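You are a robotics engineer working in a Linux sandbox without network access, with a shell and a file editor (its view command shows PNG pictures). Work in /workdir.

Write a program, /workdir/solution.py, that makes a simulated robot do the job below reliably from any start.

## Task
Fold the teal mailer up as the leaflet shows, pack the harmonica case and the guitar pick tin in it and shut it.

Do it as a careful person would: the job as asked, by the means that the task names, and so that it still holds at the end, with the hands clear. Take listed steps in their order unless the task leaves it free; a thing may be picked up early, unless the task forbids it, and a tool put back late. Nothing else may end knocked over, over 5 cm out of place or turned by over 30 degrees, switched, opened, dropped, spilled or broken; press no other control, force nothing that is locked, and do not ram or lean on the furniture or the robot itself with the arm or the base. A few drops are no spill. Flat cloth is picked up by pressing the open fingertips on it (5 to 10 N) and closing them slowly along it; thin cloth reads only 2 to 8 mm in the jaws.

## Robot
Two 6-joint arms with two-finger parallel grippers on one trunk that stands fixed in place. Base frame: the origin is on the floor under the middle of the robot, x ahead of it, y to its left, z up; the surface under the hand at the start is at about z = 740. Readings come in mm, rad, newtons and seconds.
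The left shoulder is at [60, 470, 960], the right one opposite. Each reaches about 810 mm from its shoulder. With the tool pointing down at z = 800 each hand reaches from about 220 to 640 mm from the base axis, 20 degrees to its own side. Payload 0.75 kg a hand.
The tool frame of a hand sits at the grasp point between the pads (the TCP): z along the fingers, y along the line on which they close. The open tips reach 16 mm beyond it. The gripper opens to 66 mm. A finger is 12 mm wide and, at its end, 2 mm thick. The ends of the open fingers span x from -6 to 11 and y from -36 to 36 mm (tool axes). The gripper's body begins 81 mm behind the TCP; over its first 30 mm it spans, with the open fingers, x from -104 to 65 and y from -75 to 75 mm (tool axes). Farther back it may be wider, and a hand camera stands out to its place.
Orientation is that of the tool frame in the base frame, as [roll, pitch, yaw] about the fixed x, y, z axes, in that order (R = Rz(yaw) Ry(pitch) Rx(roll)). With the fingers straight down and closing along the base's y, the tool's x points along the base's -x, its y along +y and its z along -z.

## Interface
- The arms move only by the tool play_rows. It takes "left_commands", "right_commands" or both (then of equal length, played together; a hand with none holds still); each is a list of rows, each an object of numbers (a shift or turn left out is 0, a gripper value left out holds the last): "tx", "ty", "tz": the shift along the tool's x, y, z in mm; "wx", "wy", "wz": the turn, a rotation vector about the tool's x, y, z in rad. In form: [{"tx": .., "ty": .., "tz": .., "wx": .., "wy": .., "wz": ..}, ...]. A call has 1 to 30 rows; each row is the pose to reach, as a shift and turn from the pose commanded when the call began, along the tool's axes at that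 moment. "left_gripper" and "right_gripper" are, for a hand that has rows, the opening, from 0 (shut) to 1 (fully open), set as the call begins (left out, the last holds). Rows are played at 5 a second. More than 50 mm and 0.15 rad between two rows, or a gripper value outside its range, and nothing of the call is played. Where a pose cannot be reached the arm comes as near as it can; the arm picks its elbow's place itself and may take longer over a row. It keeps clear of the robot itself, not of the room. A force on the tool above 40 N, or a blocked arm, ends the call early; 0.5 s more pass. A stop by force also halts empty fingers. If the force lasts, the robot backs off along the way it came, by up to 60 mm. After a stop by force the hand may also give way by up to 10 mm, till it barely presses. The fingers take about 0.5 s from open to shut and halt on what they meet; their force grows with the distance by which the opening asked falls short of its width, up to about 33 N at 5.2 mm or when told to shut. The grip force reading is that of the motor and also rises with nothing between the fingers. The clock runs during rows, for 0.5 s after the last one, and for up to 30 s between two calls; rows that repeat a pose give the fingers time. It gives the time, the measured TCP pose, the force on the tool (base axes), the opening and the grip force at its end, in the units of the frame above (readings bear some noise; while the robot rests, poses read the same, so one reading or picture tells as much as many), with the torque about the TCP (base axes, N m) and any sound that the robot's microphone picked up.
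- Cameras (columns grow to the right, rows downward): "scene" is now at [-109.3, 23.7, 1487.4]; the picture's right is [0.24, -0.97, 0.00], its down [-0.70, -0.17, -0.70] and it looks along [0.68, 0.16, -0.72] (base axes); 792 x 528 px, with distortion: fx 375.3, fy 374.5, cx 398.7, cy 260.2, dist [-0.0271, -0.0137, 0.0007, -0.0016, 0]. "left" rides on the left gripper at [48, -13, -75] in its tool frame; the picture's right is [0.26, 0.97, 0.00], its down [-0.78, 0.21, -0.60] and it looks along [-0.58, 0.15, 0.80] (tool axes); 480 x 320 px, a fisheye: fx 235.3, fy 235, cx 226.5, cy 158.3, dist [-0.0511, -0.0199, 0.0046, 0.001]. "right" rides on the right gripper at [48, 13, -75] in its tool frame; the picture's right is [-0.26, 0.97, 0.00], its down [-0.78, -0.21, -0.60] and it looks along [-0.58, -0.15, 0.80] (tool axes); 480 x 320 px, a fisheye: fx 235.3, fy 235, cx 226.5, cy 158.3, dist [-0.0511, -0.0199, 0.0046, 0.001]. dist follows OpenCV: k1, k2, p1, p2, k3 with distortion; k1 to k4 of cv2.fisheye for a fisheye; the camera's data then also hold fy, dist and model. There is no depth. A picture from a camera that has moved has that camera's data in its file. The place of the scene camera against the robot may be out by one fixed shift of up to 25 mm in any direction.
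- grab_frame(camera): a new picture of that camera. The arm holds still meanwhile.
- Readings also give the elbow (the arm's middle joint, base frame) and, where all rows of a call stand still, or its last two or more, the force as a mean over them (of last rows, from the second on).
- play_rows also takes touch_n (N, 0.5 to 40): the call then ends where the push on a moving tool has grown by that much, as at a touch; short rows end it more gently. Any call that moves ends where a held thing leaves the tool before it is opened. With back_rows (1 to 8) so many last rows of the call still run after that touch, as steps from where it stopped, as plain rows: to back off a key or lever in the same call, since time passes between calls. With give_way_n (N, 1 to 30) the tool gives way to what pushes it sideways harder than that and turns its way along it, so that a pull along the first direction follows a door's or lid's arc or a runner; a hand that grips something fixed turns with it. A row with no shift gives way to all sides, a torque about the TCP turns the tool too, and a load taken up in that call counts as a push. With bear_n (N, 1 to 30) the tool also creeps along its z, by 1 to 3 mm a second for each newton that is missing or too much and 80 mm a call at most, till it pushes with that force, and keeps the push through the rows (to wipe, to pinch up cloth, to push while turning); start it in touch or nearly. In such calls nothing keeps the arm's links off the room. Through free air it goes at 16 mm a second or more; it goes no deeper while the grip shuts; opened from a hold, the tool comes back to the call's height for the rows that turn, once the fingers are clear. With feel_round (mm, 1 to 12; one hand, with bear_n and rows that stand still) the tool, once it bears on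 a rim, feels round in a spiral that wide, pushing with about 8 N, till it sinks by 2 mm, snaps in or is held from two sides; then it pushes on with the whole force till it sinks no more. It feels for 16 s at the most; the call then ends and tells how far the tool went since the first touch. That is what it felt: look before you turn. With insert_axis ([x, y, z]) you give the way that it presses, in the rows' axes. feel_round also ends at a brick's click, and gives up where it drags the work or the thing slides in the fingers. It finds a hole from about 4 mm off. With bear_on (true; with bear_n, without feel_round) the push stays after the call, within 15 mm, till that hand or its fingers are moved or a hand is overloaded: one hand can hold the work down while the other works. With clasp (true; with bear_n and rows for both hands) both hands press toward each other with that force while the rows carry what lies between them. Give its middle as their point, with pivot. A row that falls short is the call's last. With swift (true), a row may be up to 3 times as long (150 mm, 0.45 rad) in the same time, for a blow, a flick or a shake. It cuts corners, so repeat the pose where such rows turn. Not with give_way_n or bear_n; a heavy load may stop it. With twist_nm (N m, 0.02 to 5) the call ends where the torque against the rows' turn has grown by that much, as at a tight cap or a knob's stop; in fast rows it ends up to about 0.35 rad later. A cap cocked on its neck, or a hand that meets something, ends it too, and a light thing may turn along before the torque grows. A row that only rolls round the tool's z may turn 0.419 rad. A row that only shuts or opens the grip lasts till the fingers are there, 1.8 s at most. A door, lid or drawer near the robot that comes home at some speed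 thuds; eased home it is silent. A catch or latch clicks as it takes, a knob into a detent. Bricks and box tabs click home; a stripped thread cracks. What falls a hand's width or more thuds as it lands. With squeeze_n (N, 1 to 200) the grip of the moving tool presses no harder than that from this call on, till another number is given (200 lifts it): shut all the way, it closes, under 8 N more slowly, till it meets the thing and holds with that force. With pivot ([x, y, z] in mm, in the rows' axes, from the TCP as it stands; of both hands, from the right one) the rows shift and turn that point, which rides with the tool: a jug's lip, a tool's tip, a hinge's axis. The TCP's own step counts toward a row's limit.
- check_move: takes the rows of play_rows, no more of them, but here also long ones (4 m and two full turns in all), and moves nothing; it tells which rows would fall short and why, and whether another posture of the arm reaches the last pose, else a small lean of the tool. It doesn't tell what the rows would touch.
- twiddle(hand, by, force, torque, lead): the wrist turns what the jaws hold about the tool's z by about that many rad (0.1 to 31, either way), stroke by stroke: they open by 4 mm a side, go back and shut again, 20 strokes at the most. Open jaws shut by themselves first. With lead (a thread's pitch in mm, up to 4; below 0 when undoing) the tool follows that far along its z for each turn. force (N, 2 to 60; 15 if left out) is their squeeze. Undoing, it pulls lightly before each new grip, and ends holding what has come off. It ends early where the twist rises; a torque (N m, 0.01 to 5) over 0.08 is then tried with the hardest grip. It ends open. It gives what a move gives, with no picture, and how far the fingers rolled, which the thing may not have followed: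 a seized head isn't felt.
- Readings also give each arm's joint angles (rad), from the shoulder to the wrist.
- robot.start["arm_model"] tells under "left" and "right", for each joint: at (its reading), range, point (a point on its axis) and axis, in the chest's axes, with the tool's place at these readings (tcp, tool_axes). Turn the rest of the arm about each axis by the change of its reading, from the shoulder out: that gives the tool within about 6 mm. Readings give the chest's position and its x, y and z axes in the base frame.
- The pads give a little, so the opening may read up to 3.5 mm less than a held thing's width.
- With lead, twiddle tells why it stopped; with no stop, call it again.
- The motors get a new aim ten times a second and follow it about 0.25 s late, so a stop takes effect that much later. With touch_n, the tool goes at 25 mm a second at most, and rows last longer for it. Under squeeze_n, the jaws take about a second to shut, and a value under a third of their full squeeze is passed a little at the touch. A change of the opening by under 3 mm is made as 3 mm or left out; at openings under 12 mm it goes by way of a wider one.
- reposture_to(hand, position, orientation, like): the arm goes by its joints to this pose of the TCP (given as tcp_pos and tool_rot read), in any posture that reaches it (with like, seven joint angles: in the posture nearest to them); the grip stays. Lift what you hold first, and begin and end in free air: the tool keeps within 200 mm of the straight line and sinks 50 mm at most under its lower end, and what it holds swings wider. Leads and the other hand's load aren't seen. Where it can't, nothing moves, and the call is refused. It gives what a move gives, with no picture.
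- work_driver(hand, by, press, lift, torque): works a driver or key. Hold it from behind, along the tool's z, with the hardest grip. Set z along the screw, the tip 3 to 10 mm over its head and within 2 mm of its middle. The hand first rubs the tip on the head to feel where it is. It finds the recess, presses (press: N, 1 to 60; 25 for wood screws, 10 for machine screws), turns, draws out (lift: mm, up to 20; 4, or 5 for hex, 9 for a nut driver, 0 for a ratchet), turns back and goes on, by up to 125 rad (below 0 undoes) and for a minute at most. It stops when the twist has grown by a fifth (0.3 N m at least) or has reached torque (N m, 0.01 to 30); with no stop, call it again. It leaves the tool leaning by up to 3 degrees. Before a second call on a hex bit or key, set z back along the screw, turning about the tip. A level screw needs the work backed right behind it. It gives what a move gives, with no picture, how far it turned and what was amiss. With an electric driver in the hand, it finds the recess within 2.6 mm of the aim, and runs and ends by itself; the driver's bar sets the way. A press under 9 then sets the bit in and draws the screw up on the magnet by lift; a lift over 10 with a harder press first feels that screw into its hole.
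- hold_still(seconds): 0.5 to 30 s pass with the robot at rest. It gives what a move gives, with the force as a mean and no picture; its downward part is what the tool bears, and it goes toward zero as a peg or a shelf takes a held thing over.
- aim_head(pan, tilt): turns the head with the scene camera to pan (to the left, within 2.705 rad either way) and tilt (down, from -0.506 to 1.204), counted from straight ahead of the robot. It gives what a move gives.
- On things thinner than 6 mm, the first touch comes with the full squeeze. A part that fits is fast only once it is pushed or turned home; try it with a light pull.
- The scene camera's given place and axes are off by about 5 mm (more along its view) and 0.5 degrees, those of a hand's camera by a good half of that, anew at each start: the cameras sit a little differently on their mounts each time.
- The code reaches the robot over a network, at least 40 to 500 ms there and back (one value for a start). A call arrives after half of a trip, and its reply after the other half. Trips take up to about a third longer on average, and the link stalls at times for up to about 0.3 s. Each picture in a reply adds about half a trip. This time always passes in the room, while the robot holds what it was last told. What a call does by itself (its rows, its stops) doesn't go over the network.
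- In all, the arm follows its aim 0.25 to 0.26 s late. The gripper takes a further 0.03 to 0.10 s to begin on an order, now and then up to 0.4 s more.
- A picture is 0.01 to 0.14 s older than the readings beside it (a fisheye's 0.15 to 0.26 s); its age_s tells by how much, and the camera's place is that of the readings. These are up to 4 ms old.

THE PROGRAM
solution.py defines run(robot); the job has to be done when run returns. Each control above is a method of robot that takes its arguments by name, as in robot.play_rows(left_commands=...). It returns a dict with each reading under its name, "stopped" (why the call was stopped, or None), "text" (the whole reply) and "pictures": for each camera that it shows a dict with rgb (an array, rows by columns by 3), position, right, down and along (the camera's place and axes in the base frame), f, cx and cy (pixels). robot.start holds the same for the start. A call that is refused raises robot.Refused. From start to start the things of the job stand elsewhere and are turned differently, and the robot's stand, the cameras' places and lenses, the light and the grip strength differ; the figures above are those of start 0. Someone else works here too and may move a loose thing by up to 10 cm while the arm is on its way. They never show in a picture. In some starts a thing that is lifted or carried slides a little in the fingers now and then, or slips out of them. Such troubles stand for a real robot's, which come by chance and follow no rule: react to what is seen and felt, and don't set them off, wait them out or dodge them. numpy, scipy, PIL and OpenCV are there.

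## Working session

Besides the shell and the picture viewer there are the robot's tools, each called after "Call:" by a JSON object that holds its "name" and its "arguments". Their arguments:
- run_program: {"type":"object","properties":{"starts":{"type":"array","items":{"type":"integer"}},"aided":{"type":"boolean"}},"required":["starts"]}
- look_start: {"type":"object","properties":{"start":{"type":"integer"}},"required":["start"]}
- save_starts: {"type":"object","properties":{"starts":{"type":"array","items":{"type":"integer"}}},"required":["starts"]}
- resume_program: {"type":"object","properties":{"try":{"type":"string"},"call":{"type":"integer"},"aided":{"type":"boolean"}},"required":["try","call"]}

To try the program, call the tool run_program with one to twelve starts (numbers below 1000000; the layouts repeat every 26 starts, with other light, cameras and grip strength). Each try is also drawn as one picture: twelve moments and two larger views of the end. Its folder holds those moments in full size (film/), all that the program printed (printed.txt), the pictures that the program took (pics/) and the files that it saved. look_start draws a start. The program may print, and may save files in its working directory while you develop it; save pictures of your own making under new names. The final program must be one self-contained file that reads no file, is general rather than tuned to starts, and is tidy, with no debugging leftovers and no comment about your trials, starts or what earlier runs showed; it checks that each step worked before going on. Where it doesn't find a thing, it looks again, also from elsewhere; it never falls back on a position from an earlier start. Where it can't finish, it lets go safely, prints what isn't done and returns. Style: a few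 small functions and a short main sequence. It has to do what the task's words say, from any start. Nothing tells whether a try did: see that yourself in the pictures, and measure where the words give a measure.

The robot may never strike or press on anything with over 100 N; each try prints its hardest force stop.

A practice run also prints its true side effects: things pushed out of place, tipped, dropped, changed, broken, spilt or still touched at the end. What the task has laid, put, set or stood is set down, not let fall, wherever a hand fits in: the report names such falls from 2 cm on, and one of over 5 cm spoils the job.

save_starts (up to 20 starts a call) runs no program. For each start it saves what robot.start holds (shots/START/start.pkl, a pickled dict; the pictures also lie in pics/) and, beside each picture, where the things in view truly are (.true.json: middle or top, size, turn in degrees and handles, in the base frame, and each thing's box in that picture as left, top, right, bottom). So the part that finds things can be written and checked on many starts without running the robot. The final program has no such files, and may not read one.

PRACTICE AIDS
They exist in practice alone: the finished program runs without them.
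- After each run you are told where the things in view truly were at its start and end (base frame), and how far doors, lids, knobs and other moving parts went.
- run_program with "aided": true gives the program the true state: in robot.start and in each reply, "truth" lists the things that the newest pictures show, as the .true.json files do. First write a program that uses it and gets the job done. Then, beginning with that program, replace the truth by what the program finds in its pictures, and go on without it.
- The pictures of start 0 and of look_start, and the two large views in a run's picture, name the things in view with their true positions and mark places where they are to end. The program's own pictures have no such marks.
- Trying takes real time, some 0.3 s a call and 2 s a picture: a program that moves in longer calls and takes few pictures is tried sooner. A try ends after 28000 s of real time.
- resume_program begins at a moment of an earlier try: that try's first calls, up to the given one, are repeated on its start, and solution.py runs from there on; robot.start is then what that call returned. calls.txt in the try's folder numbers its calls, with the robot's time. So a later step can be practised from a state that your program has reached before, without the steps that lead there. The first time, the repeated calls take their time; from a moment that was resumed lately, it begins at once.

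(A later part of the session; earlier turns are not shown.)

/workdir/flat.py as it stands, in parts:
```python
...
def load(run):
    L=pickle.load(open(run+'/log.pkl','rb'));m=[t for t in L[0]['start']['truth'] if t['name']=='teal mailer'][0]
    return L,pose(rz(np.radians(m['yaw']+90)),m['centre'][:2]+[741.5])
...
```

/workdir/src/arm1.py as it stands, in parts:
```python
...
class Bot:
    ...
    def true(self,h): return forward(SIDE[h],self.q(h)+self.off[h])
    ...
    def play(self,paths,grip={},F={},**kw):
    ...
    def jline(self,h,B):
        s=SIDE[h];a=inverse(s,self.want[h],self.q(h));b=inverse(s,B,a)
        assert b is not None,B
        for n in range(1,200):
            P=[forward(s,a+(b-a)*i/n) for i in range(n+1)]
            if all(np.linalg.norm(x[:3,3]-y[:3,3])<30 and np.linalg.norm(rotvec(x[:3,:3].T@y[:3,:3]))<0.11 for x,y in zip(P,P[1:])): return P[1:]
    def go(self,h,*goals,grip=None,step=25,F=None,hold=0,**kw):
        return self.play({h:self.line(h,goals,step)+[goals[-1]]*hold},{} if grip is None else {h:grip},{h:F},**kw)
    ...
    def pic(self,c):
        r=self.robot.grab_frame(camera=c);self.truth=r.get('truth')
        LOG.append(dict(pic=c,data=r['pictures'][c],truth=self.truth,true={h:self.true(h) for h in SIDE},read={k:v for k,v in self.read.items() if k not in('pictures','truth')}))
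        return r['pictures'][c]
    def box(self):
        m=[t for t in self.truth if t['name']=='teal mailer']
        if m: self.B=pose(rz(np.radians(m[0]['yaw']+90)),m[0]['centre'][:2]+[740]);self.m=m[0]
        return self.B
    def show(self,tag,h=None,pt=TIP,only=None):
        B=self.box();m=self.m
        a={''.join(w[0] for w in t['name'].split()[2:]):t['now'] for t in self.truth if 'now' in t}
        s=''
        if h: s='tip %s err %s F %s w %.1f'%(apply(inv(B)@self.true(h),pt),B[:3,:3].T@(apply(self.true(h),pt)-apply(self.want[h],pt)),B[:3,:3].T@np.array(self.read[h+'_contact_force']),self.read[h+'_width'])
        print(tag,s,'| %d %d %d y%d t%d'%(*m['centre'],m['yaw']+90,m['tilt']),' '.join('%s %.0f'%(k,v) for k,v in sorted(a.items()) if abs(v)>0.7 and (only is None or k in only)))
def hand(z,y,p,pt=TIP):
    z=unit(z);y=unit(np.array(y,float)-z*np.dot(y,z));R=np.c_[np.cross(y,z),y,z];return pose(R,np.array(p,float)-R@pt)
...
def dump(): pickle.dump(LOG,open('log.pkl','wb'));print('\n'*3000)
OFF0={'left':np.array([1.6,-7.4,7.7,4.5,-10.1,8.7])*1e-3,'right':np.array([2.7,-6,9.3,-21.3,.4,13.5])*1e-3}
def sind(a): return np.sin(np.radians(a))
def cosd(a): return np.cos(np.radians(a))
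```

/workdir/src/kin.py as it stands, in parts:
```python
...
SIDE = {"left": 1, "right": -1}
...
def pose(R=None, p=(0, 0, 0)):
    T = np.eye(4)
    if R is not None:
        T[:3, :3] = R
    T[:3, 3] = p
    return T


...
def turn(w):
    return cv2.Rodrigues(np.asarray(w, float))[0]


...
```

```bash
cd /workdir; cat src/kin.py src/arm1.py
```

```text
import numpy as np
import cv2
from scipy.spatial.transform import Rotation as Rot

SIDE = {"left": 1, "right": -1}
UPPER, UPPER_BEND, FORE, HAND = 305.94, 0.1974, 300.0, 199.7
Q_LOW = np.array([-3.05, -1.81, 0.04, -3.05, -1.83, -3.05])
Q_HIGH = np.array([3.05, 1.22, 3.10, 3.05, 2.19, 3.05])
TOOL_ON_WRIST = np.array([[0.0, 0, 1], [0, 1, 0], [-1, 0, 0]])


def rx(a):
    c, s = np.cos(a), np.sin(a)
    return np.array([[1, 0, 0], [0, c, -s], [0, s, c]])


def ry(a):
    c, s = np.cos(a), np.sin(a)
    return np.array([[c, 0, s], [0, 1, 0], [-s, 0, c]])


def rz(a):
    c, s = np.cos(a), np.sin(a)
    return np.array([[c, -s, 0], [s, c, 0], [0, 0, 1]])


def pose(R=None, p=(0, 0, 0)):
    T = np.eye(4)
    if R is not None:
        T[:3, :3] = R
    T[:3, 3] = p
    return T


def inv(T):
    return pose(T[:3, :3].T, -T[:3, :3].T @ T[:3, 3])


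def apply(T, P):
    return np.asarray(P, float) @ T[:3, :3].T + T[:3, 3]


def unit(v):
    v = np.asarray(v, float)
    return v / np.linalg.norm(v)


def rotvec(R):
    return Rot.from_matrix(R).as_rotvec()


def turn(w):
    return cv2.Rodrigues(np.asarray(w, float))[0]


def blend(A, B, t):
    return pose(A[:3, :3] @ turn(t * rotvec(A[:3, :3].T @ B[:3, :3])), A[:3, 3] + t * (B[:3, 3] - A[:3, 3]))


def forward(s, q, links=False):
    shoulder = np.array([60.0, 470.0 * s, 960.0])
    R = rz(-s * q[0])
    elbow = shoulder + R @ [UPPER * np.sin(q[1] + UPPER_BEND), 0, UPPER * np.cos(q[1] + UPPER_BEND)]
    R = R @ ry(q[1] + q[2] - np.pi / 2)
    wrist = elbow + FORE * R[:, 0]
    R = R @ rx(-s * q[3]) @ ry(q[4]) @ rx(-s * q[5])
    T = pose(R @ TOOL_ON_WRIST, wrist + HAND * R[:, 0])
    return (T, shoulder, elbow, wrist) if links else T


def inverse(s, T, near=None):
    d = T[:3, 3] - HAND * T[:3, 2] - [60.0, 470.0 * s, 960.0]
    reach = np.linalg.norm(d)
    if not 120 < reach < UPPER + FORE - 1:
        return None
    azimuth = np.arctan2(d[1], d[0])
    lean = np.arctan2(np.hypot(d[0], d[1]), d[2]) - np.arccos((UPPER**2 + reach**2 - FORE**2) / (2 * UPPER * reach))
    bend = np.pi - np.arccos((UPPER**2 + FORE**2 - reach**2) / (2 * UPPER * FORE))
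    M = (rz(azimuth) @ ry(lean + bend - np.pi / 2)).T @ T[:3, :3] @ TOOL_ON_WRIST.T
    best = None
    for flip in (1, -1):
        pitch = flip * np.arccos(np.clip(M[0, 0], -1, 1))
        roll = np.arctan2(flip * M[1, 0], -flip * M[2, 0])
        spin = np.arctan2(flip * M[0, 1], flip * M[0, 2])
        q = np.array([-s * azimuth, lean - UPPER_BEND, bend + UPPER_BEND, -s * roll, pitch, -s * spin])
        if near is None:
            return q
        if best is None or np.abs(q - near).sum() < np.abs(best - near).sum():
            best = q
    return best


def jacobian(s, q, point=(0, 0, 0)):
    T, shoulder, elbow, wrist = forward(s, q, True)
    side = rz(-s * q[0])[:, 1]
    fore = unit(wrist - elbow)
    axes = np.array([[0, 0, -s], side, side, -s * fore, turn(-s * q[3] * fore) @ side, -s * T[:3, 2]])
    levers = apply(T, point) - np.array([shoulder, shoulder, elbow, wrist, wrist, wrist])
    return np.vstack([np.cross(axes, levers).T, axes.T])

import pickle, json
np.set_printoptions(suppress=True,linewidth=200,precision=1)
LOG=[]
BAND=np.array([1.5,13.5,7.5,4,4.5,0])*1e-3
STIFF=np.array([55,290,230,60,110,20.])
TIP=np.array([3.,0,16])
def sag(s,q):
    T,sh,el,wr=forward(s,q,True);r=np.hypot(*(wr-sh)[:2]);r2=np.hypot(*(T[:3,3]-sh)[:2])
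    return np.array([1.5,4+np.clip((r+r2)/2-450,-60,200)*0.1,0,0,1,0])*1e-3
class Bot:
    def __init__(self, robot, off):
        self.robot=robot; self.read=robot.start; self.off=off; self.truth=robot.start.get('truth')
        self.cmd={h:self.measured(h) for h in SIDE}
        self.want={h:self.true(h) for h in SIDE}; self.bias={h:np.zeros(6) for h in SIDE};self.F={h:np.zeros(3) for h in SIDE}
    def measured(self,h):
        return pose(Rot.from_euler('xyz',self.read[h+'_tool_rot']).as_matrix(),self.read[h+'_tcp_pos'])
    def q(self,h):
        q=np.delete(np.array(self.read[h+'_joint angles'],float),2);f=inverse(SIDE[h],self.measured(h),q)
        return q if f is None or np.abs(f-q).max()>.02 else f
    def true(self,h): return forward(SIDE[h],self.q(h)+self.off[h])
    def comp(self,h,path,F=None):
        s=SIDE[h];prev=inverse(s,self.want[h],self.q(h));out=[]
        F0=self.F[h];F=F0 if F is None else np.array(F,float)
        for k,T in enumerate(path):
            q=inverse(s,T,prev);f=(F0+(F-F0)*(k+1)/len(path)) if F.ndim==1 else F[min(k,len(F)-1)]
            assert q is not None and (q>Q_LOW).all() and (q<Q_HIGH).all(),(h,T[:3,3],q)
            self.bias[h]=np.clip(self.bias[h]+(q-prev)*4,-BAND,BAND);prev=q
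            out.append(forward(s,q-self.off[h]+self.bias[h]-sag(s,q)+jacobian(s,q,TIP)[:3].T@f/STIFF/1000))
        self.want[h]=path[-1];self.F[h]=f
        return out
    def play(self,paths,grip={},F={},**kw):
        n=max(len(p) for p in paths.values())
        paths={h:self.comp(h,list(p)+[p[-1]]*(n-len(p)),F.get(h)) for h,p in paths.items()}
        for i in range(0,n,30):
            a=dict(kw)
            for h,p in paths.items():
                rows=[]
                for T in p[i:i+30]:
                    D=inv(self.cmd[h])@T
                    rows.append(dict(zip(('tx','ty','tz','wx','wy','wz'),map(float,np.r_[D[:3,3],rotvec(D[:3,:3])]))))
                a[h+'_commands']=rows
                if h in grip: a[h+'_gripper']=float(grip[h])
            r=self.robot.play_rows(**a); self.read=r; self.truth=r.get('truth')
            for h,p in paths.items(): self.cmd[h]=p[i:i+30][-1]
            LOG.append(dict(cmd={h:self.cmd[h].copy() for h in SIDE},moved=list(paths),read={k:v for k,v in r.items() if k not in('pictures','truth')}))
            ex=[l for l in r['text'].split('\n') if not l.startswith(('left_','right_','chest','head','time_s','stop','left joints','right joints'))]
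            if r['stopped']: raise RuntimeError(r['stopped'])
            if r['stopped'] or ex: print('  !!',r['time_s'],r['stopped'],ex)
        return r
    def line(self,h,goals,step=25,rstep=0.1):
        out=[];A=self.want[h]
        for B in goals:
            n=int(np.ceil(max(np.linalg.norm(B[:3,3]-A[:3,3])/step,np.linalg.norm(rotvec(A[:3,:3].T@B[:3,:3]))/rstep,1e-3)))
            out+=[blend(A,B,(i+1)/n) for i in range(n)];A=B
        return out
    def jline(self,h,B):
        s=SIDE[h];a=inverse(s,self.want[h],self.q(h));b=inverse(s,B,a)
        assert b is not None,B
        for n in range(1,200):
            P=[forward(s,a+(b-a)*i/n) for i in range(n+1)]
            if all(np.linalg.norm(x[:3,3]-y[:3,3])<30 and np.linalg.norm(rotvec(x[:3,:3].T@y[:3,:3]))<0.11 for x,y in zip(P,P[1:])): return P[1:]
    def go(self,h,*goals,grip=None,step=25,F=None,hold=0,**kw):
        return self.play({h:self.line(h,goals,step)+[goals[-1]]*hold},{} if grip is None else {h:grip},{h:F},**kw)
    def jgo(self,h,goal,grip=None):
        return self.play({h:self.jline(h,goal)},{} if grip is None else {h:grip})
    def pic(self,c):
        r=self.robot.grab_frame(camera=c);self.truth=r.get('truth')
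        LOG.append(dict(pic=c,data=r['pictures'][c],truth=self.truth,true={h:self.true(h) for h in SIDE},read={k:v for k,v in self.read.items() if k not in('pictures','truth')}))
        return r['pictures'][c]
    def box(self):
        m=[t for t in self.truth if t['name']=='teal mailer']
        if m: self.B=pose(rz(np.radians(m[0]['yaw']+90)),m[0]['centre'][:2]+[740]);self.m=m[0]
        return self.B
    def show(self,tag,h=None,pt=TIP,only=None):
        B=self.box();m=self.m
        a={''.join(w[0] for w in t['name'].split()[2:]):t['now'] for t in self.truth if 'now' in t}
        s=''
        if h: s='tip %s err %s F %s w %.1f'%(apply(inv(B)@self.true(h),pt),B[:3,:3].T@(apply(self.true(h),pt)-apply(self.want[h],pt)),B[:3,:3].T@np.array(self.read[h+'_contact_force']),self.read[h+'_width'])
        print(tag,s,'| %d %d %d y%d t%d'%(*m['centre'],m['yaw']+90,m['tilt']),' '.join('%s %.0f'%(k,v) for k,v in sorted(a.items()) if abs(v)>0.7 and (only is None or k in only)))
def hand(z,y,p,pt=TIP):
    z=unit(z);y=unit(np.array(y,float)-z*np.dot(y,z));R=np.c_[np.cross(y,z),y,z];return pose(R,np.array(p,float)-R@pt)
def up(T,d): return pose(T[:3,:3],T[:3,3]+[0,0,d])
def dump(): pickle.dump(LOG,open('log.pkl','wb'));print('\n'*3000)
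OFF0={'left':np.array([1.6,-7.4,7.7,4.5,-10.1,8.7])*1e-3,'right':np.array([2.7,-6,9.3,-21.3,.4,13.5])*1e-3}
def sind(a): return np.sin(np.radians(a))
def cosd(a): return np.cos(np.radians(a))
```

```bash
cd /workdir; cat flat.py an3.py; cat exp/e3.py exp/e4.py
```

```text
exec(open('/workdir/src/kin.py').read())
import pickle,sys
from scipy.ndimage import map_coordinates
from scipy.optimize import least_squares
np.set_printoptions(suppress=True,linewidth=200,precision=1)
def proj(p,C):
    x,y,z=C[...,0],C[...,1],C[...,2];k=p['dist']
    if p['model']=='fisheye':
        r=np.hypot(x,y);t=np.arctan2(r,z);td=t*(1+k[0]*t**2+k[1]*t**4+k[2]*t**6+k[3]*t**8);s=td/np.maximum(r,1e-9);a,b=x*s,y*s
    else:
        x=x/z;y=y/z;r2=x*x+y*y;f=1+k[0]*r2+k[1]*r2**2+k[4]*r2**3
        a=x*f+2*k[2]*x*y+k[3]*(r2+2*x*x);b=y*f+k[2]*(r2+2*y*y)+2*k[3]*x*y
    return np.stack([p['f']*a+p['cx'],p['fy']*b+p['cy']],-1)
def campose(p):
    U,_,V=np.linalg.svd(np.c_[p['right'],p['down'],p['along']]);return pose(U@V,p['position'])
half=[(-118,11),(-118,85),None,(-116,88),(-115,110),(-101,134),(-57.5,134),None,(-55.5,136),(-55.5,153.3),None,(-51.3,155),(-48.6,224),None,(-48.6,224),(-42,224),None,(-16,224),(16,224),None,(42,224),(48.6,224),None,(48.6,224),(51.3,155),None,(55.5,153.3),(55.5,136),None,(57.5,134),(101.5,134),(115.3,110),(116.5,88),None,(124.5,86),(131,99),(141,112),(166,132.2),(199.5,132.2),(217.7,79),None,(225,72.1),(264,72.1),(276.5,66.5),(282,55),(282,0),None,
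 (16.6,84),(16.6,79),(41.7,79),(41.7,84),(16.6,84),None,(-41.7,84),(-41.7,79),(-16.6,79),(-16.6,84),(-41.7,84)]
def samples(half,d=4):
    P=[];N=[];I=[]
    for i,(a,b) in enumerate(zip(half,half[1:])):
        if a is None or b is None: continue
        a=np.array(a,float);b=np.array(b,float);L=np.linalg.norm(b-a);n=max(1,int(L/d));t=(b-a)/L
        for j in range(n):
            p=a+(b-a)*(j+.5)/n
            for s in (1,-1): P.append([p[0],s*p[1],1.5]);N.append([-t[1],s*t[0],0]);I.append(i)
    return np.array(P),np.array(N),np.array(I)
MP,MN,MI=samples(half)
def chroma(p):
    f=cv2.GaussianBlur(p['rgb'].astype(np.float32),(0,0),0.7);return (f[...,1]+f[...,2])/2-f[...,0],f
def fit(p,T,ranges=(30,20,12,8,5,3,3)):
    "T: model->camera"
    c,f=chroma(p);H,W=c.shape;rel=c/(f.sum(-1)/3+8)
    for rg in ranges:
        q=proj(p,apply(T,MP));t=proj(p,apply(T,MP+np.cross(MN,[0,0,1])))-q;o=proj(p,apply(T,MP+MN))-q
        n=np.c_[-t[:,1],t[:,0]];n/=np.linalg.norm(n,axis=1)[:,None];n*=np.sign((n*o).sum(1))[:,None]
        s=np.arange(-rg-3,rg+3.1,.5);X=q[:,None]+n[:,None]*s[:,None]
        v=map_coordinates(c,[X[...,1],X[...,0]],order=1,cval=np.nan);r=map_coordinates(rel,[X[...,1],X[...,0]],order=1,cval=np.nan)
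        g=v[:,4:-8]-v[:,8:-4];ok=(r[:,:-12]>0.35)&(r[:,12:]<-0.15)
        sl=MI>=len(half)-11;ok[sl]=(r[sl,:-12]>0.35)&(r[sl,10:-2]<0.2)&(rg<=5)
        g=np.nan_to_num(np.where(ok,g,0))*np.exp(-.5*(s[6:-6]/(rg*.8))**2);j=g.argmax(1);good=g.max(1)>8
        d=np.zeros(len(q))
        for i in np.where(good)[0]:
            w=v[i,j[i]:j[i]+13];lev=w[0]*.5+min(0,w[-1])*0.25;k=np.argmax(w<lev)
            if k==0: good[i]=False;continue
            d[i]=s[j[i]+k-1]+.5*(w[k-1]-lev)/(w[k-1]-w[k])
        tgt=(q+n*d[:,None])[good];nn=n[good];PP=MP[good]
        def res(x): return ((proj(p,apply(pose(turn(x[:3]),x[3:])@T,PP))-tgt)*nn).sum(1)
        if good.sum()<20: return None
        o=least_squares(res,np.zeros(6),loss='cauchy',f_scale=max(.5,rg/6),x_scale=[.01]*3+[1]*3,max_nfev=15);T=pose(turn(o.x[:3]),o.x[3:])@T
    return T,o.fun,good,tgt,nn
def load(run):
    L=pickle.load(open(run+'/log.pkl','rb'));m=[t for t in L[0]['start']['truth'] if t['name']=='teal mailer'][0]
    return L,pose(rz(np.radians(m['yaw']+90)),m['centre'][:2]+[741.5])
if __name__=='__main__':
  for run in sys.argv[1:]:
    L,B=load(run);out=[];ims=[]
    for e in L:
        if e.get('pic') not in SIDE: continue
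        p=e['data'];h=e['pic'];C=campose(p);o=fit(p,inv(C)@B)
        if o is None: continue
        T,r,good,tgt,nn=o;Ct=B@inv(T);rd=e['read'];M=pose(Rot.from_euler('xyz',rd[h+'_tool_rot']).as_matrix(),rd[h+'_tcp_pos']);Mt=Ct@inv(C)@M
        out.append(dict(h=h,T=T,M=M,Mt=Mt,C=C,q=np.delete(rd[h+'_joint angles'],2),good=good,tgt=tgt,nn=nn,r=r,p=p,cmd=e['cmd'][h]))
        if len(out)%3==0: print(h[0],good.sum(),'%.2f'%np.median(np.abs(r)),'dp',Mt[:3,3]-M[:3,3],'dR base',np.degrees(rotvec(Mt[:3,:3]@M[:3,:3].T)),'tool',np.degrees(rotvec(M[:3,:3].T@Mt[:3,:3])))
        im=cv2.resize(p['rgb'],None,fx=1.5,fy=1.5)
        for x in proj(p,apply(T,MP)): cv2.circle(im,tuple(((x+.5)*1.5-.5).round().astype(int)),1,(255,0,0),-1)
        ims.append(im)
    pickle.dump(out,open(run+'/fits.pkl','wb'))
    cv2.imwrite('v/a.png',np.vstack([np.hstack(ims[1:3]),np.hstack(ims[-4:-2])])[...,::-1])
from flat import *
runs=sys.argv[1:]
def jac(s,q):
    T=forward(s,q);J=np.zeros((6,6))
    for i in range(6):
        d=np.zeros(6);d[i]=1e-5;U=forward(s,q+d);J[:3,i]=(U[:3,3]-T[:3,3])/1e-5;J[3:,i]=rotvec(U[:3,:3]@T[:3,:3].T)/1e-5
    return J
def pot(s,q):
    T,sh,el,wr=forward(s,q,True);return 9.81e-3*(0.8*(sh[2]+.7*(el[2]-sh[2]))+0.8*(el[2]+wr[2])/2+0.9*apply(T,[-15,0,-110])[2])
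def grav(s,q): return -np.array([(pot(s,q+1e-4*np.eye(6)[i])-pot(s,q))/1e-4 for i in range(6)])
for run in runs:
    L,B=load(run);F0=pickle.load(open(run+'/fits.pkl','rb'))
    for h,s in SIDE.items():
        F=[f for f in F0 if f['h']==h and np.median(np.abs(f['r']))<0.6 and f['good'].sum()>100]
        for f in F:
            f['q0']=inverse(s,f['M'],f['q']);f['g']=grav(s,f['q0']);f['mount']=inv(f['M'])@f['C'];f['e']=inverse(s,f['cmd'],f['q'])-f['q0']
        for f,g in zip(F,[F[0]]+F): f['dir']=np.tanh((f['q0']-g['q0'])/.02)
        def model(x,f):
            q=f['q0']+x[:6]*.01+x[15:21]*f['g']*.003+x[21:27]*f['dir']*.003+np.sin(f['q0'])*x[27:33]*.01+np.cos(f['q0'])*x[33:39]*.01
            return pose(rz(x[14]*.005),[x[12],x[13],0])@pose(turn([x[39]*.003,x[40]*.003,0]),[0,0,x[41]])@forward(s,q)@f['mount']@pose(turn(x[6:9]*.003),x[9:12]*2)
        for name,act in [('offs+mount',list(range(15))),('+grav',list(range(21))),('+dir',list(range(27))),('+sin',list(range(42)))]:
            def full(y): x=np.zeros(42);x[act]=y;return x
            def res(y):
                x=full(y);return np.r_[np.concatenate([((proj(f['p'],apply(inv(model(x,f))@B,MP[f['good']]))-f['tgt'])*f['nn']).sum(1)[::3] for f in F]),y*.3]
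            o=least_squares(res,np.zeros(len(act)),loss='soft_l1',max_nfev=20);x=full(o.x)
            E=np.array([apply(model(x,f)@inv(f['mount']),[0,0,16])-apply(f['Mt'],[0,0,16]) for f in F])
            print(run[-7:],h,name,'px %.2f (free %.2f)'%(np.median(np.abs(o.fun)),np.median(np.abs(np.concatenate([f['r'] for f in F])))),'tip rms',np.sqrt((E**2).mean(0)))
            if name!='+sin':print('     q',x[:6]*10,'mount',x[6:9]*3,x[9:12]*2,'box',x[12:15],'g',x[15:21]*3,'dir',x[21:27]*3)
def run(robot):
  try:
    b=Bot(robot,OFF0);B=b.box();R=B[:3,:3]
    H=lambda z:B@hand([0.1,-0.8,-1],[0,1,0],[0,70,z])
    A=np.array([3,-33,16.])
    def F(v,z,th=20): return B@hand([0,sind(th),-cosd(th)],[0,1,0],[0,-v,z],A)
    b.play({'left':b.jline('left',H(40)),'right':b.jline('right',F(240,40))},{'left':0,'right':1})
    b.go('left',H(3),step=8)
    b.go('left',H(3),F=[0,0,-18],hold=3)
    th,N=12,4;B=b.box()
    b.go('right',F(235,30,th),F(230,10,th));b.go('right',F(229,2,th),step=4)
    b.go('right',F(225,2,th),F=R@[0,N,0],hold=2);b.show(' in','right',A)
    al=np.arange(5,81,5)
    b.play({'right':[F(157+68*cosd(a),1.5+68*sind(a),th+a*.2) for a in al]},F={'right':[R@[0,N*cosd(a),1-N*sind(a)] for a in al]});b.show(' arc','right',A)
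    G=lambda a,r=115:F(88+r*cosd(a)+2,1.5+r*sind(a),np.interp(a,[0,40,90,140],[50,50,35,0]))
    b.go('right',G(40,108),F=[0,0,0]);at=40
    for top in (55,75,90,90,105,120,135):
        b.go('right',*[G(a) for a in np.arange(at,top+1,5)]);b.show(' top %d'%top)
        if top in (90,120): b.pic('scene')
        at=max(20,top-50)
        b.go('right',*[G(a) for a in np.arange(top,at-1,-5)]);b.show('   rel')
    for t in (2,10):
        b.truth=robot.hold_still(seconds=t)['truth'];b.show('   wait')
    b.pic('scene')
  finally: dump()
def run(robot):
  try:
    b=Bot(robot,OFF0)
    G=lambda a:pose(rz(a)@hand([0,0,-1],[0,1,0],[0,0,0])[:3,:3],[400,-60,830])
    L=hand([0.1,-1,-0.1],[1,0,0],[390,130,960])
    if L[2,0]>0: L=hand([0.1,-1,-0.1],[-1,0,0],[390,130,960])
    b.play({'right':b.jline('right',G(0)),'left':b.jline('left',up(L,0))})
    for a in (0,np.pi/2,-np.pi/2):
        b.jgo('right',G(a));b.go('right',G(a),hold=2);b.pic('left')
  finally: dump()
```

View /workdir/start0/pics/000_scene.png

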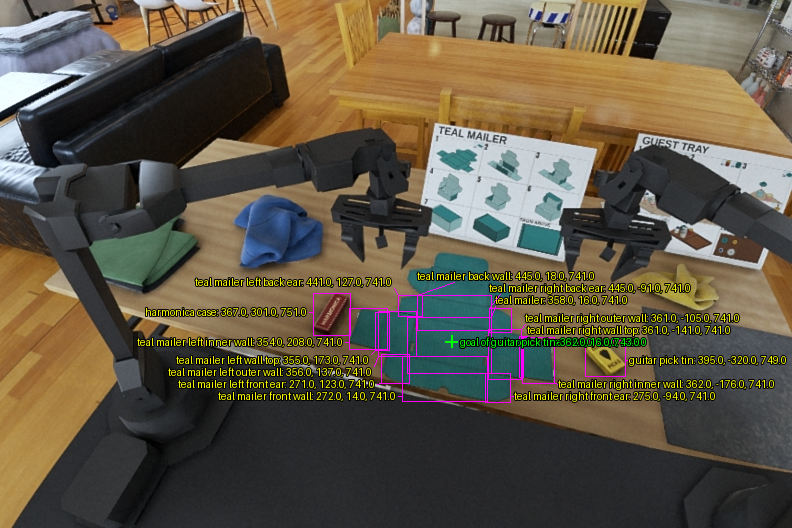

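```bash
cd /workdir; ls runs runs/010* v shots/0 shots/0/pics; cat runs/010*/printed.txt | grep -v '^$' | head -40; python3 -c "
import json
d=json.load(open('start0/pics/000_scene.true.json')) if __import__('os').path.exists('start0/pics/000_scene.true.json') else None
print(d)"; cat shots/0/pics/000_scene.true.json | head -c 5000
```

```text
runs:
003_start0
004_start0
004_start5
005_start0
006_start0
007_start0
008_start0
009_start0
010_start0
011_start0

runs/010_start0:
calls.txt
film
film.png
log.pkl
pics
printed.txt
solution.py

shots/0:
pics
start.pkl

shots/0/pics:
000_left.json
000_left.png
000_left.true.json
000_right.json
000_right.png
000_right.true.json
000_scene.json
000_scene.png
000_scene.true.json

v:
a.png
b.png
blank.png
leaf.png
m1.png
m2.png
med.npy
 in tip [   0.1 -225.     0.8] err [ 0.1 -0.  -1.2] F [-3.  -7.5  1.7] w 65.9 | 360 14 741 y1 t0 
 arc tip [   1.1 -170.3   68.7] err [ 0.2 -0.5  0.2] F [-2.2 -2.   1.4] w 65.9 | 359 15 741 y1 t0 riw 20 rwt 9
 top 55  | 359 15 741 y1 t0 riw 20 rwt 9
   rel  | 359 15 741 y1 t0 riw 20 rwt 9
 top 75  | 359 15 741 y1 t0 riw 20 rwt 9
   rel  | 359 15 741 y1 t0 riw 20 rwt 9
 top 90  | 359 15 741 y1 t0 riw 20 rwt 9
   rel  | 359 15 741 y1 t0 riw 20 rwt 9
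 top 90  | 359 15 741 y1 t0 riw 20 rwt 9
   rel  | 359 15 741 y1 t0 riw 20 rwt 9
 top 105  | 359 15 741 y1 t0 rwt 9
   rel  | 359 15 741 y1 t0 riw 20 rwt 9
 top 120  | 359 15 741 y1 t0 
   rel  | 359 15 741 y1 t0 riw 20 rwt 9
 top 135  | 359 15 741 y1 t0 
   rel  | 359 15 741 y1 t0 riw 20 rwt 9
   wait  | 359 15 741 y1 t0 riw 20 rwt 9
   wait  | 359 15 741 y1 t0 riw 20 rwt 9
None
{"time_s": 0.0, "things": [{"name": "teal mailer", "centre": [358.0, 16.0, 741.0], "size": [176.0, 108.0, 3.0], "yaw": -89.0, "tilt": 0, "foot_top_z": [740.0, 743.0], "box": [407, 317, 491, 373]}, {"name": "harmonica case", "centre": [367.0, 301.0, 751.0], "size": [40.0, 108.0, 22.0], "yaw": -97.0, "tilt": 0, "foot_top_z": [740.0, 762.0], "box": [313, 293, 350, 335]}, {"name": "teal mailer inside", "top": [362.0, 16.0, 743.0], "size": [132.0, 81.0], "yaw": -89.0}, {"name": "guitar pick tin", "centre": [395.0, -320.0, 749.0], "size": [46.0, 72.0, 18.0], "yaw": -50.0, "tilt": 0, "foot_top_z": [740.0, 758.0], "box": [585, 340, 625, 376]}, {"name": "teal mailer right inner wall", "centre": [362.0, -176.0, 741.0], "handles": [[362.0, -200.0, 741.0]], "moves": "turns", "axis": [-1.0, -0.02, 0.0], "pivot": [361.0, -144.0, 741.0], "now": 0.0, "shut_open": [90.0, 0.0], "box": [522, 337, 554, 383]}, {"name": "teal mailer right wall top", "centre": [361.0, -141.0, 741.0], "moves": "turns", "axis": [-1.0, -0.02, 0.0], "pivot": [361.0, -137.0, 741.0], "now": 0.0, "shut_open": [90.0, 0.0], "box": [519, 336, 523, 377]}, {"name": "teal mailer left wall top", "centre": [355.0, 173.0, 741.0], "moves": "turns", "axis": [1.0, 0.02, 0.0], "pivot": [355.0, 169.0, 741.0], "now": 0.0, "shut_open": [90.0, 0.0], "box": [375, 312, 389, 350]}, {"name": "teal mailer left outer wall", "centre": [356.0, 137.0, 741.0], "moves":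 "turns", "axis": [1.0, 0.02, 0.0], "pivot": [356.0, 104.0, 741.0], "now": -0.0, "shut_open": [90.0, 0.0], "box": [378, 311, 416, 356]}, {"name": "teal mailer left front ear", "centre": [271.0, 123.0, 741.0], "handles": [[274.0, 141.0, 741.0]], "moves": "turns", "axis": [1.0, 0.02, 0.0], "pivot": [269.0, 99.0, 741.0], "now": -0.0, "shut_open": [90.0, 0.0], "box": [381, 354, 409, 383]}, {"name": "teal mailer left inner wall", "centre": [354.0, 208.0, 741.0], "handles": [[354.0, 232.0, 741.0]], "moves": "turns", "axis": [1.0, 0.02, 0.0], "pivot": [355.0, 176.0, 741.0], "now": 0.0, "shut_open": [90.0, 0.0], "box": [349, 308, 387, 349]}, {"name": "teal mailer right outer wall", "centre": [361.0, -105.0, 741.0], "moves": "turns", "axis": [-1.0, -0.02, 0.0], "pivot": [360.0, -72.0, 741.0], "now": -0.0, "shut_open": [90.0, 0.0], "box": [488, 329, 521, 379]}, {"name": "teal mailer right back ear", "centre": [445.0, -91.0, 741.0], "handles": [[442.0, -109.0, 741.0]], "moves": "turns", "axis": [-1.0, -0.02, 0.0], "pivot": [447.0, -67.0, 741.0], "now": 0.0, "shut_open": [90.0, 0.0], "box": [489, 308, 511, 332]}, {"name": "teal mailer left back ear", "centre": [441.0, 127.0, 741.0], "handles": [[437.0, 145.0, 741.0]], "moves": "turns", "axis": [1.0, 0.02, 0.0], "pivot": [444.0, 103.0, 741.0], "now": 0.0, "shut_open": [90.0, 0.0], "box": [398, 295, 422, 316]}, {"name": "teal mailer right front ear", "centre": [275.0, -94.0, 741.0], "handles": [[279.0, -112.0, 741.0]], "moves": "turns", "axis": [-1.0, -0.02, 0.0], "pivot": [273.0, -71.0, 741.0], "now": -0.0, "shut_open": [90.0, 0.0], "box": [485, 373, 510, 402]}, {"name": "teal mailer front wall", "centre": [272.0, 14.0, 741.0], "moves": "turns", "axis": [-0.02, 1.0, 0.0], "pivot": [304.0, 15.0, 741.0], "now": 0.0, "shut_open": [90.0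, 0.0], "box": [402, 356, 487, 401]}, {"name": "teal mailer back wall", "centre": [445.0, 18.0, 741.0], "moves": "turns", "axis": [0.02, -1.0, 0.0], "pivot": [412.0, 17.0, 741.0], "now": -0.0, "shut_open": [90.0, 0.0], "box": [417, 295, 491, 330]}]}
```

View /workdir/v/leaf.png

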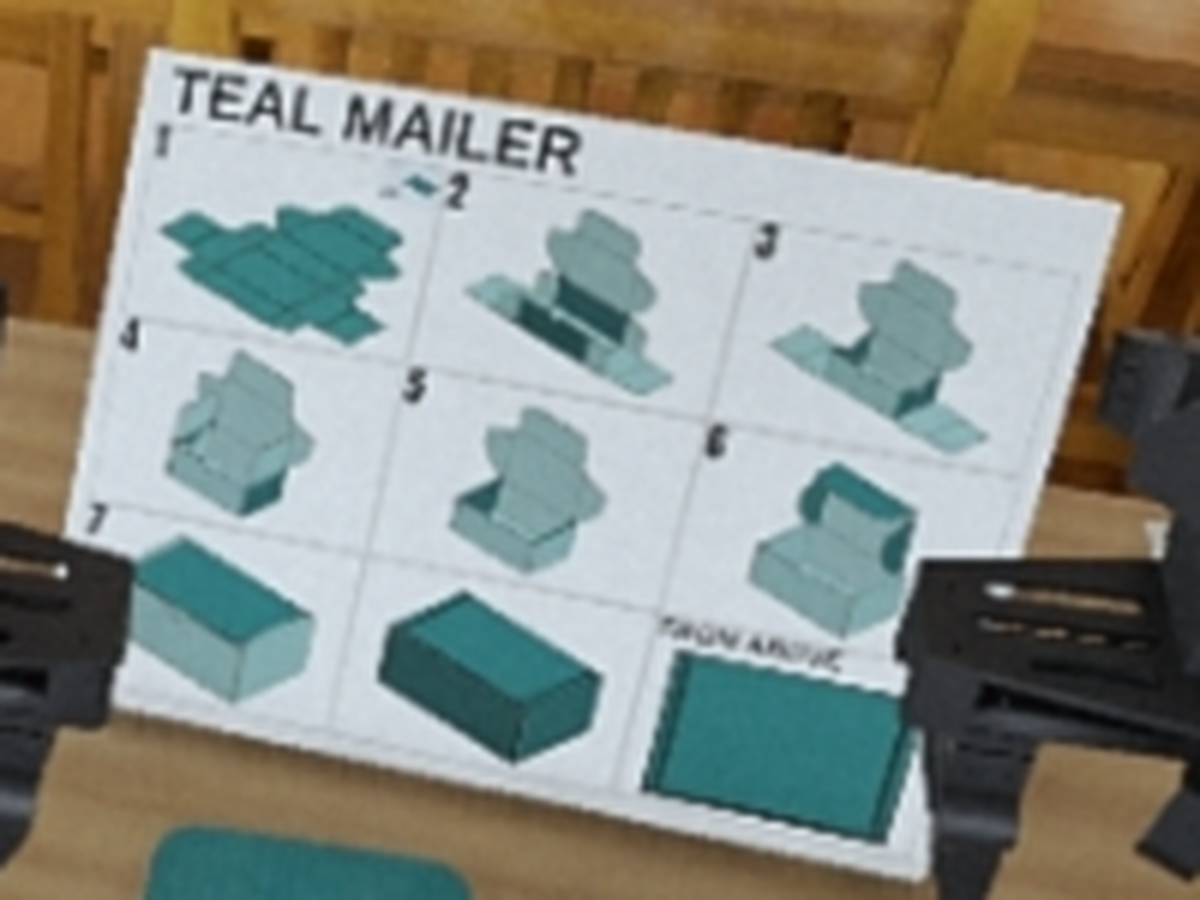

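View /workdir/v/blank.png

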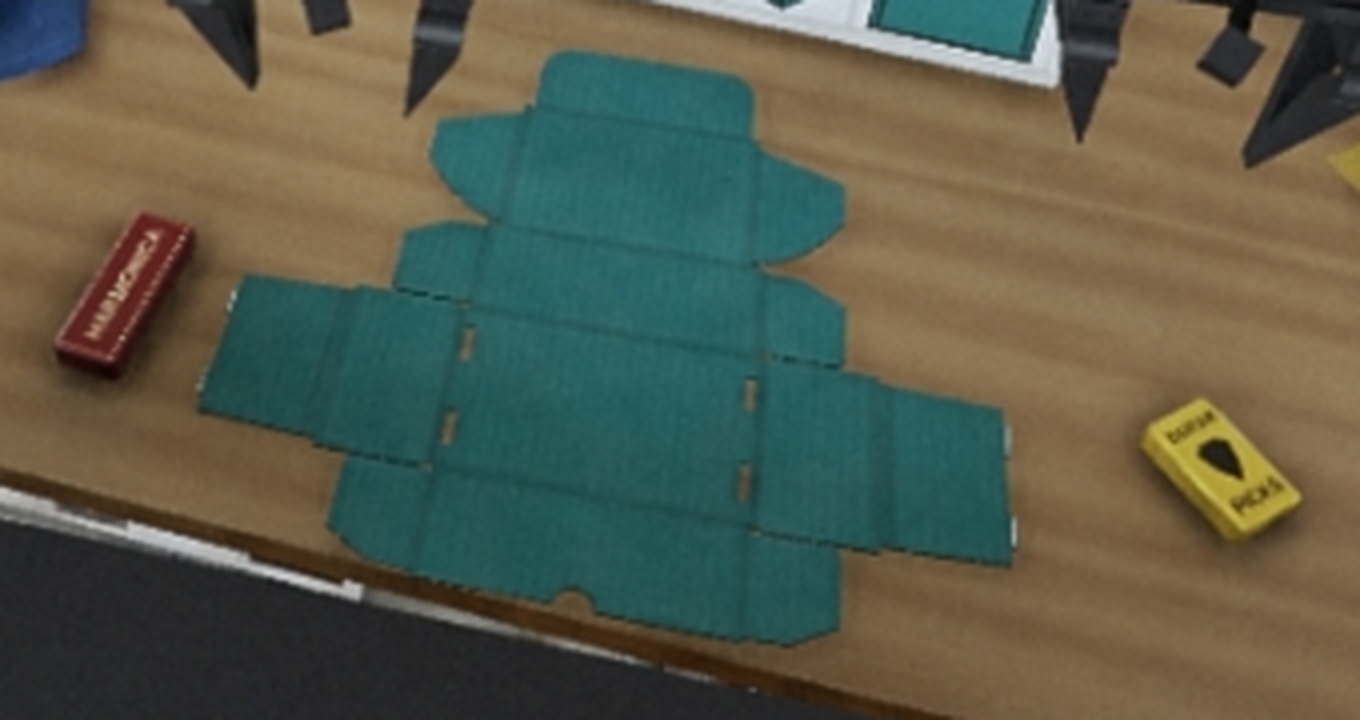

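```bash
cd /workdir; cat > src/model.py <<'EOF'

# The blank in its own frame: u toward the lid, v to the left, z up from the table (mm).
# Each panel: the panel it hangs on, its direction from the crease, the crease's distance.
MID = 1.5
CREASES = {"front": ("base", (-1, 0), 54), "back": ("base", (1, 0), 54),
           "lid": ("back", (1, 0), 119), "flap": ("lid", (1, 0), 223.4)}
for _hand, _s in SIDE.items():
    for _name, _parent, _at in (("outer", "base", 88.3), ("top", _hand + " outer", 153.3), ("inner", _hand + " top", 160),
                                ("front ear", "front", 85), ("back ear", "back", 85), ("wing", "lid", 77)):
        CREASES[f"{_hand} {_name}"] = (_parent, (0, _s), _at)


def folded(panel, angles):
    if panel == "base":
        return np.eye(4)
    parent, (du, dv), at = CREASES[panel]
    R = turn(np.radians(angles.get(panel, 0)) * np.array([dv, -du, 0]))
    pivot = np.array([du * at, dv * at, MID])
    return folded(parent, angles) @ pose(R, pivot - R @ pivot)
EOF
cat > exp/e5.py <<'EOF'
def run(robot):
  try:
    b=Bot(robot,OFF0);B=b.box();R=B[:3,:3]
    H=lambda z:B@hand([0.35,0.55,-0.76],[0.85,-0.53,0],[-35,-55,z])
    A=np.array([3,33,16.])
    def W(v,z,t,th=0,s=0,u=183): return B@folded('back',{'back':th})@hand([-sind(t)*sind(s),-sind(t)*cosd(s),-cosd(t)],[sind(s),cosd(s),0] if t<89 else [0,0,-1],[u,v,z],A)
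    b.play({'right':b.jline('right',H(40)),'left':b.jline('left',W(145,40,15))},{'left':1,'right':0})
    b.go('right',H(3),step=8)
    b.go('right',H(3),F=[0,0,-20],hold=3)
    B=b.box();N=3.5
    b.go('left',W(139,10,15));b.go('left',W(138,2,15),step=4);b.show(' down','left',A)
    b.go('left',W(133,2,15),F=R@[0,-N,0],hold=2);b.show(' in','left',A)
    P=[W(133-2*k**2,2+16*k,15+35*k) for k in np.linspace(0,1,9)[1:]]
    b.play({'left':P});b.show(' lift','left',A)
    b.go('left',W(112,18,55),step=5,F=[0,0,0]);b.show(' under','left',A);b.pic('scene');b.pic('left')
    G=lambda th:W(np.interp(th,[10,30],[112,95]),np.interp(th,[10,40],[-6,-4]),np.interp(th,[10,50],[55,75]),th,np.interp(th,[20,100],[0,35]))
    at=10
    for top in (30,60,90,100,110):
        b.go('left',*[G(a) for a in np.arange(at,top+1,5)]);b.show(' top %d'%top,'left',A)
        if top in (60,110): b.pic('scene')
        at=max(10,top-35)
        b.go('left',*[G(a) for a in np.arange(top,at-1,-5)]);b.show('   rel')
    b.pic('scene');b.show('end')
  finally: dump()
EOF
./mk src/kin.py src/model.py src/arm1.py exp/e5.py
```

```text
(no output)
```

Call:
{"name": "run_program", "arguments": {"starts": [0], "aided": true}}

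```text
start 0: the program crashed; ended at 0 s after 0 calls; force stops 0; side effects: none; picture: runs/012_start0/film.png
truly, at the start (base frame, mm): teal mailer middle [358.0, 16.0, 741.0], turned -89.0 degrees; harmonica case middle [367.0, 301.0, 751.0], turned -97.0 degrees; teal mailer inside top [362.0, 16.0, 743.0], turned -89.0 degrees; guitar pick tin middle [395.0, -320.0, 749.0], turned -50.0 degrees; teal mailer right inner wall middle [362.0, -176.0, 741.0], turned to 0.0 degrees (shut 90.0, open 0.0); teal mailer right wall top middle [361.0, -141.0, 741.0], turned to 0.0 degrees (shut 90.0, open 0.0); teal mailer left wall top middle [355.0, 173.0, 741.0], turned to 0.0 degrees (shut 90.0, open 0.0); teal mailer left outer wall middle [356.0, 137.0, 741.0], turned to -0.0 degrees (shut 90.0, open 0.0); teal mailer left front ear middle [271.0, 123.0, 741.0], turned to -0.0 degrees (shut 90.0, open 0.0); teal mailer left inner wall middle [354.0, 208.0, 741.0], turned to 0.0 degrees (shut 90.0, open 0.0); teal mailer right outer wall middle [361.0, -105.0, 741.0], turned to -0.0 degrees (shut 90.0, open 0.0); teal mailer right back ear middle [445.0, -91.0, 741.0], turned to 0.0 degrees (shut 90.0, open 0.0); teal mailer left back ear middle [441.0, 127.0, 741.0], turned to 0.0 degrees (shut 90.0, open 0.0); teal mailer right front ear middle [275.0, -94.0, 741.0], turned to -0.0 degrees (shut 90.0, open 0.0); teal mailer front wall middle [272.0, 14.0, 741.0], turned to 0.0 degrees (shut 90.0, open 0.0); teal mailer back wall middle [445.0, 18.0, 741.0], turned to -0.0 degrees (shut 90.0, open 0.0)
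truly, at the end (base frame, mm): teal mailer middle [358.0, 16.0, 741.0], turned -89.0 degrees; harmonica case middle [367.0, 301.0, 751.0], turned -97.0 degrees; teal mailer inside top [362.0, 16.0, 743.0], turned -89.0 degrees; guitar pick tin middle [395.0, -320.0, 749.0], turned -50.0 degrees; teal mailer right inner wall middle [362.0, -176.0, 741.0], turned to 0.0 degrees (shut 90.0, open 0.0); teal mailer right wall top middle [361.0, -141.0, 741.0], turned to 0.0 degrees (shut 90.0, open 0.0); teal mailer left wall top middle [355.0, 173.0, 741.0], turned to 0.0 degrees (shut 90.0, open 0.0); teal mailer left outer wall middle [356.0, 137.0, 741.0], turned to -0.0 degrees (shut 90.0, open 0.0); teal mailer left front ear middle [271.0, 123.0, 741.0], turned to -0.0 degrees (shut 90.0, open 0.0); teal mailer left inner wall middle [354.0, 208.0, 741.0], turned to 0.0 degrees (shut 90.0, open 0.0); teal mailer right outer wall middle [361.0, -105.0, 741.0], turned to -0.0 degrees (shut 90.0, open 0.0); teal mailer right back ear middle [445.0, -91.0, 741.0], turned to 0.0 degrees (shut 90.0, open 0.0); teal mailer left back ear middle [441.0, 127.0, 741.0], turned to 0.0 degrees (shut 90.0, open 0.0); teal mailer right front ear middle [275.0, -94.0, 741.0], turned to -0.0 degrees (shut 90.0, open 0.0); teal mailer front wall middle [272.0, 14.0, 741.0], turned to 0.0 degrees (shut 90.0, open 0.0); teal mailer back wall middle [445.0, 18.0, 741.0], turned to -0.0 degrees (shut 90.0, open 0.0)
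truly, parts that move: teal mailer right inner wall turns from 90 (shut) to 0 (open) degrees: 0 at the start, 0 to 0 on the way, 0 at the end; teal mailer right wall top turns from 90 (shut) to 0 (open) degrees: 0 at the start, 0 to 0 on the way, 0 at the end; teal mailer left wall top turns from 90 (shut) to 0 (open) degrees: 0 at the start, 0 to 0 on the way, 0 at the end; teal mailer left outer wall turns from 90 (shut) to 0 (open) degrees: -0 at the start, -0 to -0 on the way, -0 at the end; teal mailer left front ear turns from 90 (shut) to 0 (open) degrees: -0 at the start, -0 to -0 on the way, -0 at the end; teal mailer left inner wall turns from 90 (shut) to 0 (open) degrees: 0 at the start, 0 to 0 on the way, 0 at the end; teal mailer right outer wall turns from 90 (shut) to 0 (open) degrees: -0 at the start, -0 to -0 on the way, -0 at the end; teal mailer right back ear turns from 90 (shut) to 0 (open) degrees: 0 at the start, 0 to 0 on the way, 0 at the end








































































































































































































































































































































































































































































































































































































































































































































































































































































































































































































































































































































































































































































































































































































































































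















































































































Traceback (most recent call last):
  File "solution.py", line 212, in run
    b.play({'right':b.jline('right',H(40)),'left':b.jline('left',W(145,40,15))},{'left':1,'right':0})
    ~~~~~~^^^^^^^^^^^^^^^^^^^^^^^^^^^^^^^^^^^^^^^^^^^^^^^^^^^^^^^^^^^^^^^^^^^^^^^^^^^^^^^^^^^^^^^^^^^
  File "solution.py", line 152, in play
    paths={h:self.comp(h,list(p)+[p[-1]]*(n-len(p)),F.get(h)) for h,p in paths.items()}
             ~~~~~~~~~^^^^^^^^^^^^^^^^^^^^^^^^^^^^^^^^^^^^^^^
  File "solution.py", line 145, in comp
    assert q is not None and (q>Q_LOW).all() and (q<Q_HIGH).all(),(h,T[:3,3],q)
           ^^^^^^^^^^^^^^^^^^^^^^^^^^^^^^^^^^^^^^^^^^^^^^^^^^^^^^
AssertionError: ('right', array([317.4, -50.4, 790.2]), array([ 1. ,  0.5,  2.1, -0. , -0.1,  3.1]))
```

```bash
cd /workdir; ./last 6
```

```text
/workdir/runs/012_start0
Traceback (most recent call last):
  File "solution.py", line 212, in run
    b.play({'right':b.jline('right',H(40)),'left':b.jline('left',W(145,40,15))},{'left':1,'right':0})
    ~~~~~~^^^^^^^^^^^^^^^^^^^^^^^^^^^^^^^^^^^^^^^^^^^^^^^^^^^^^^^^^^^^^^^^^^^^^^^^^^^^^^^^^^^^^^^^^^^
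  File "solution.py", line 152, in play
    paths={h:self.comp(h,list(p)+[p[-1]]*(n-len(p)),F.get(h)) for h,p in paths.items()}
             ~~~~~~~~~^^^^^^^^^^^^^^^^^^^^^^^^^^^^^^^^^^^^^^^
  File "solution.py", line 145, in comp
    assert q is not None and (q>Q_LOW).all() and (q<Q_HIGH).all(),(h,T[:3,3],q)
           ^^^^^^^^^^^^^^^^^^^^^^^^^^^^^^^^^^^^^^^^^^^^^^^^^^^^^^
AssertionError: ('right', array([317.4, -50.4, 790.2]), array([ 1. ,  0.5,  2.1, -0. , -0.1,  3.1]))
```

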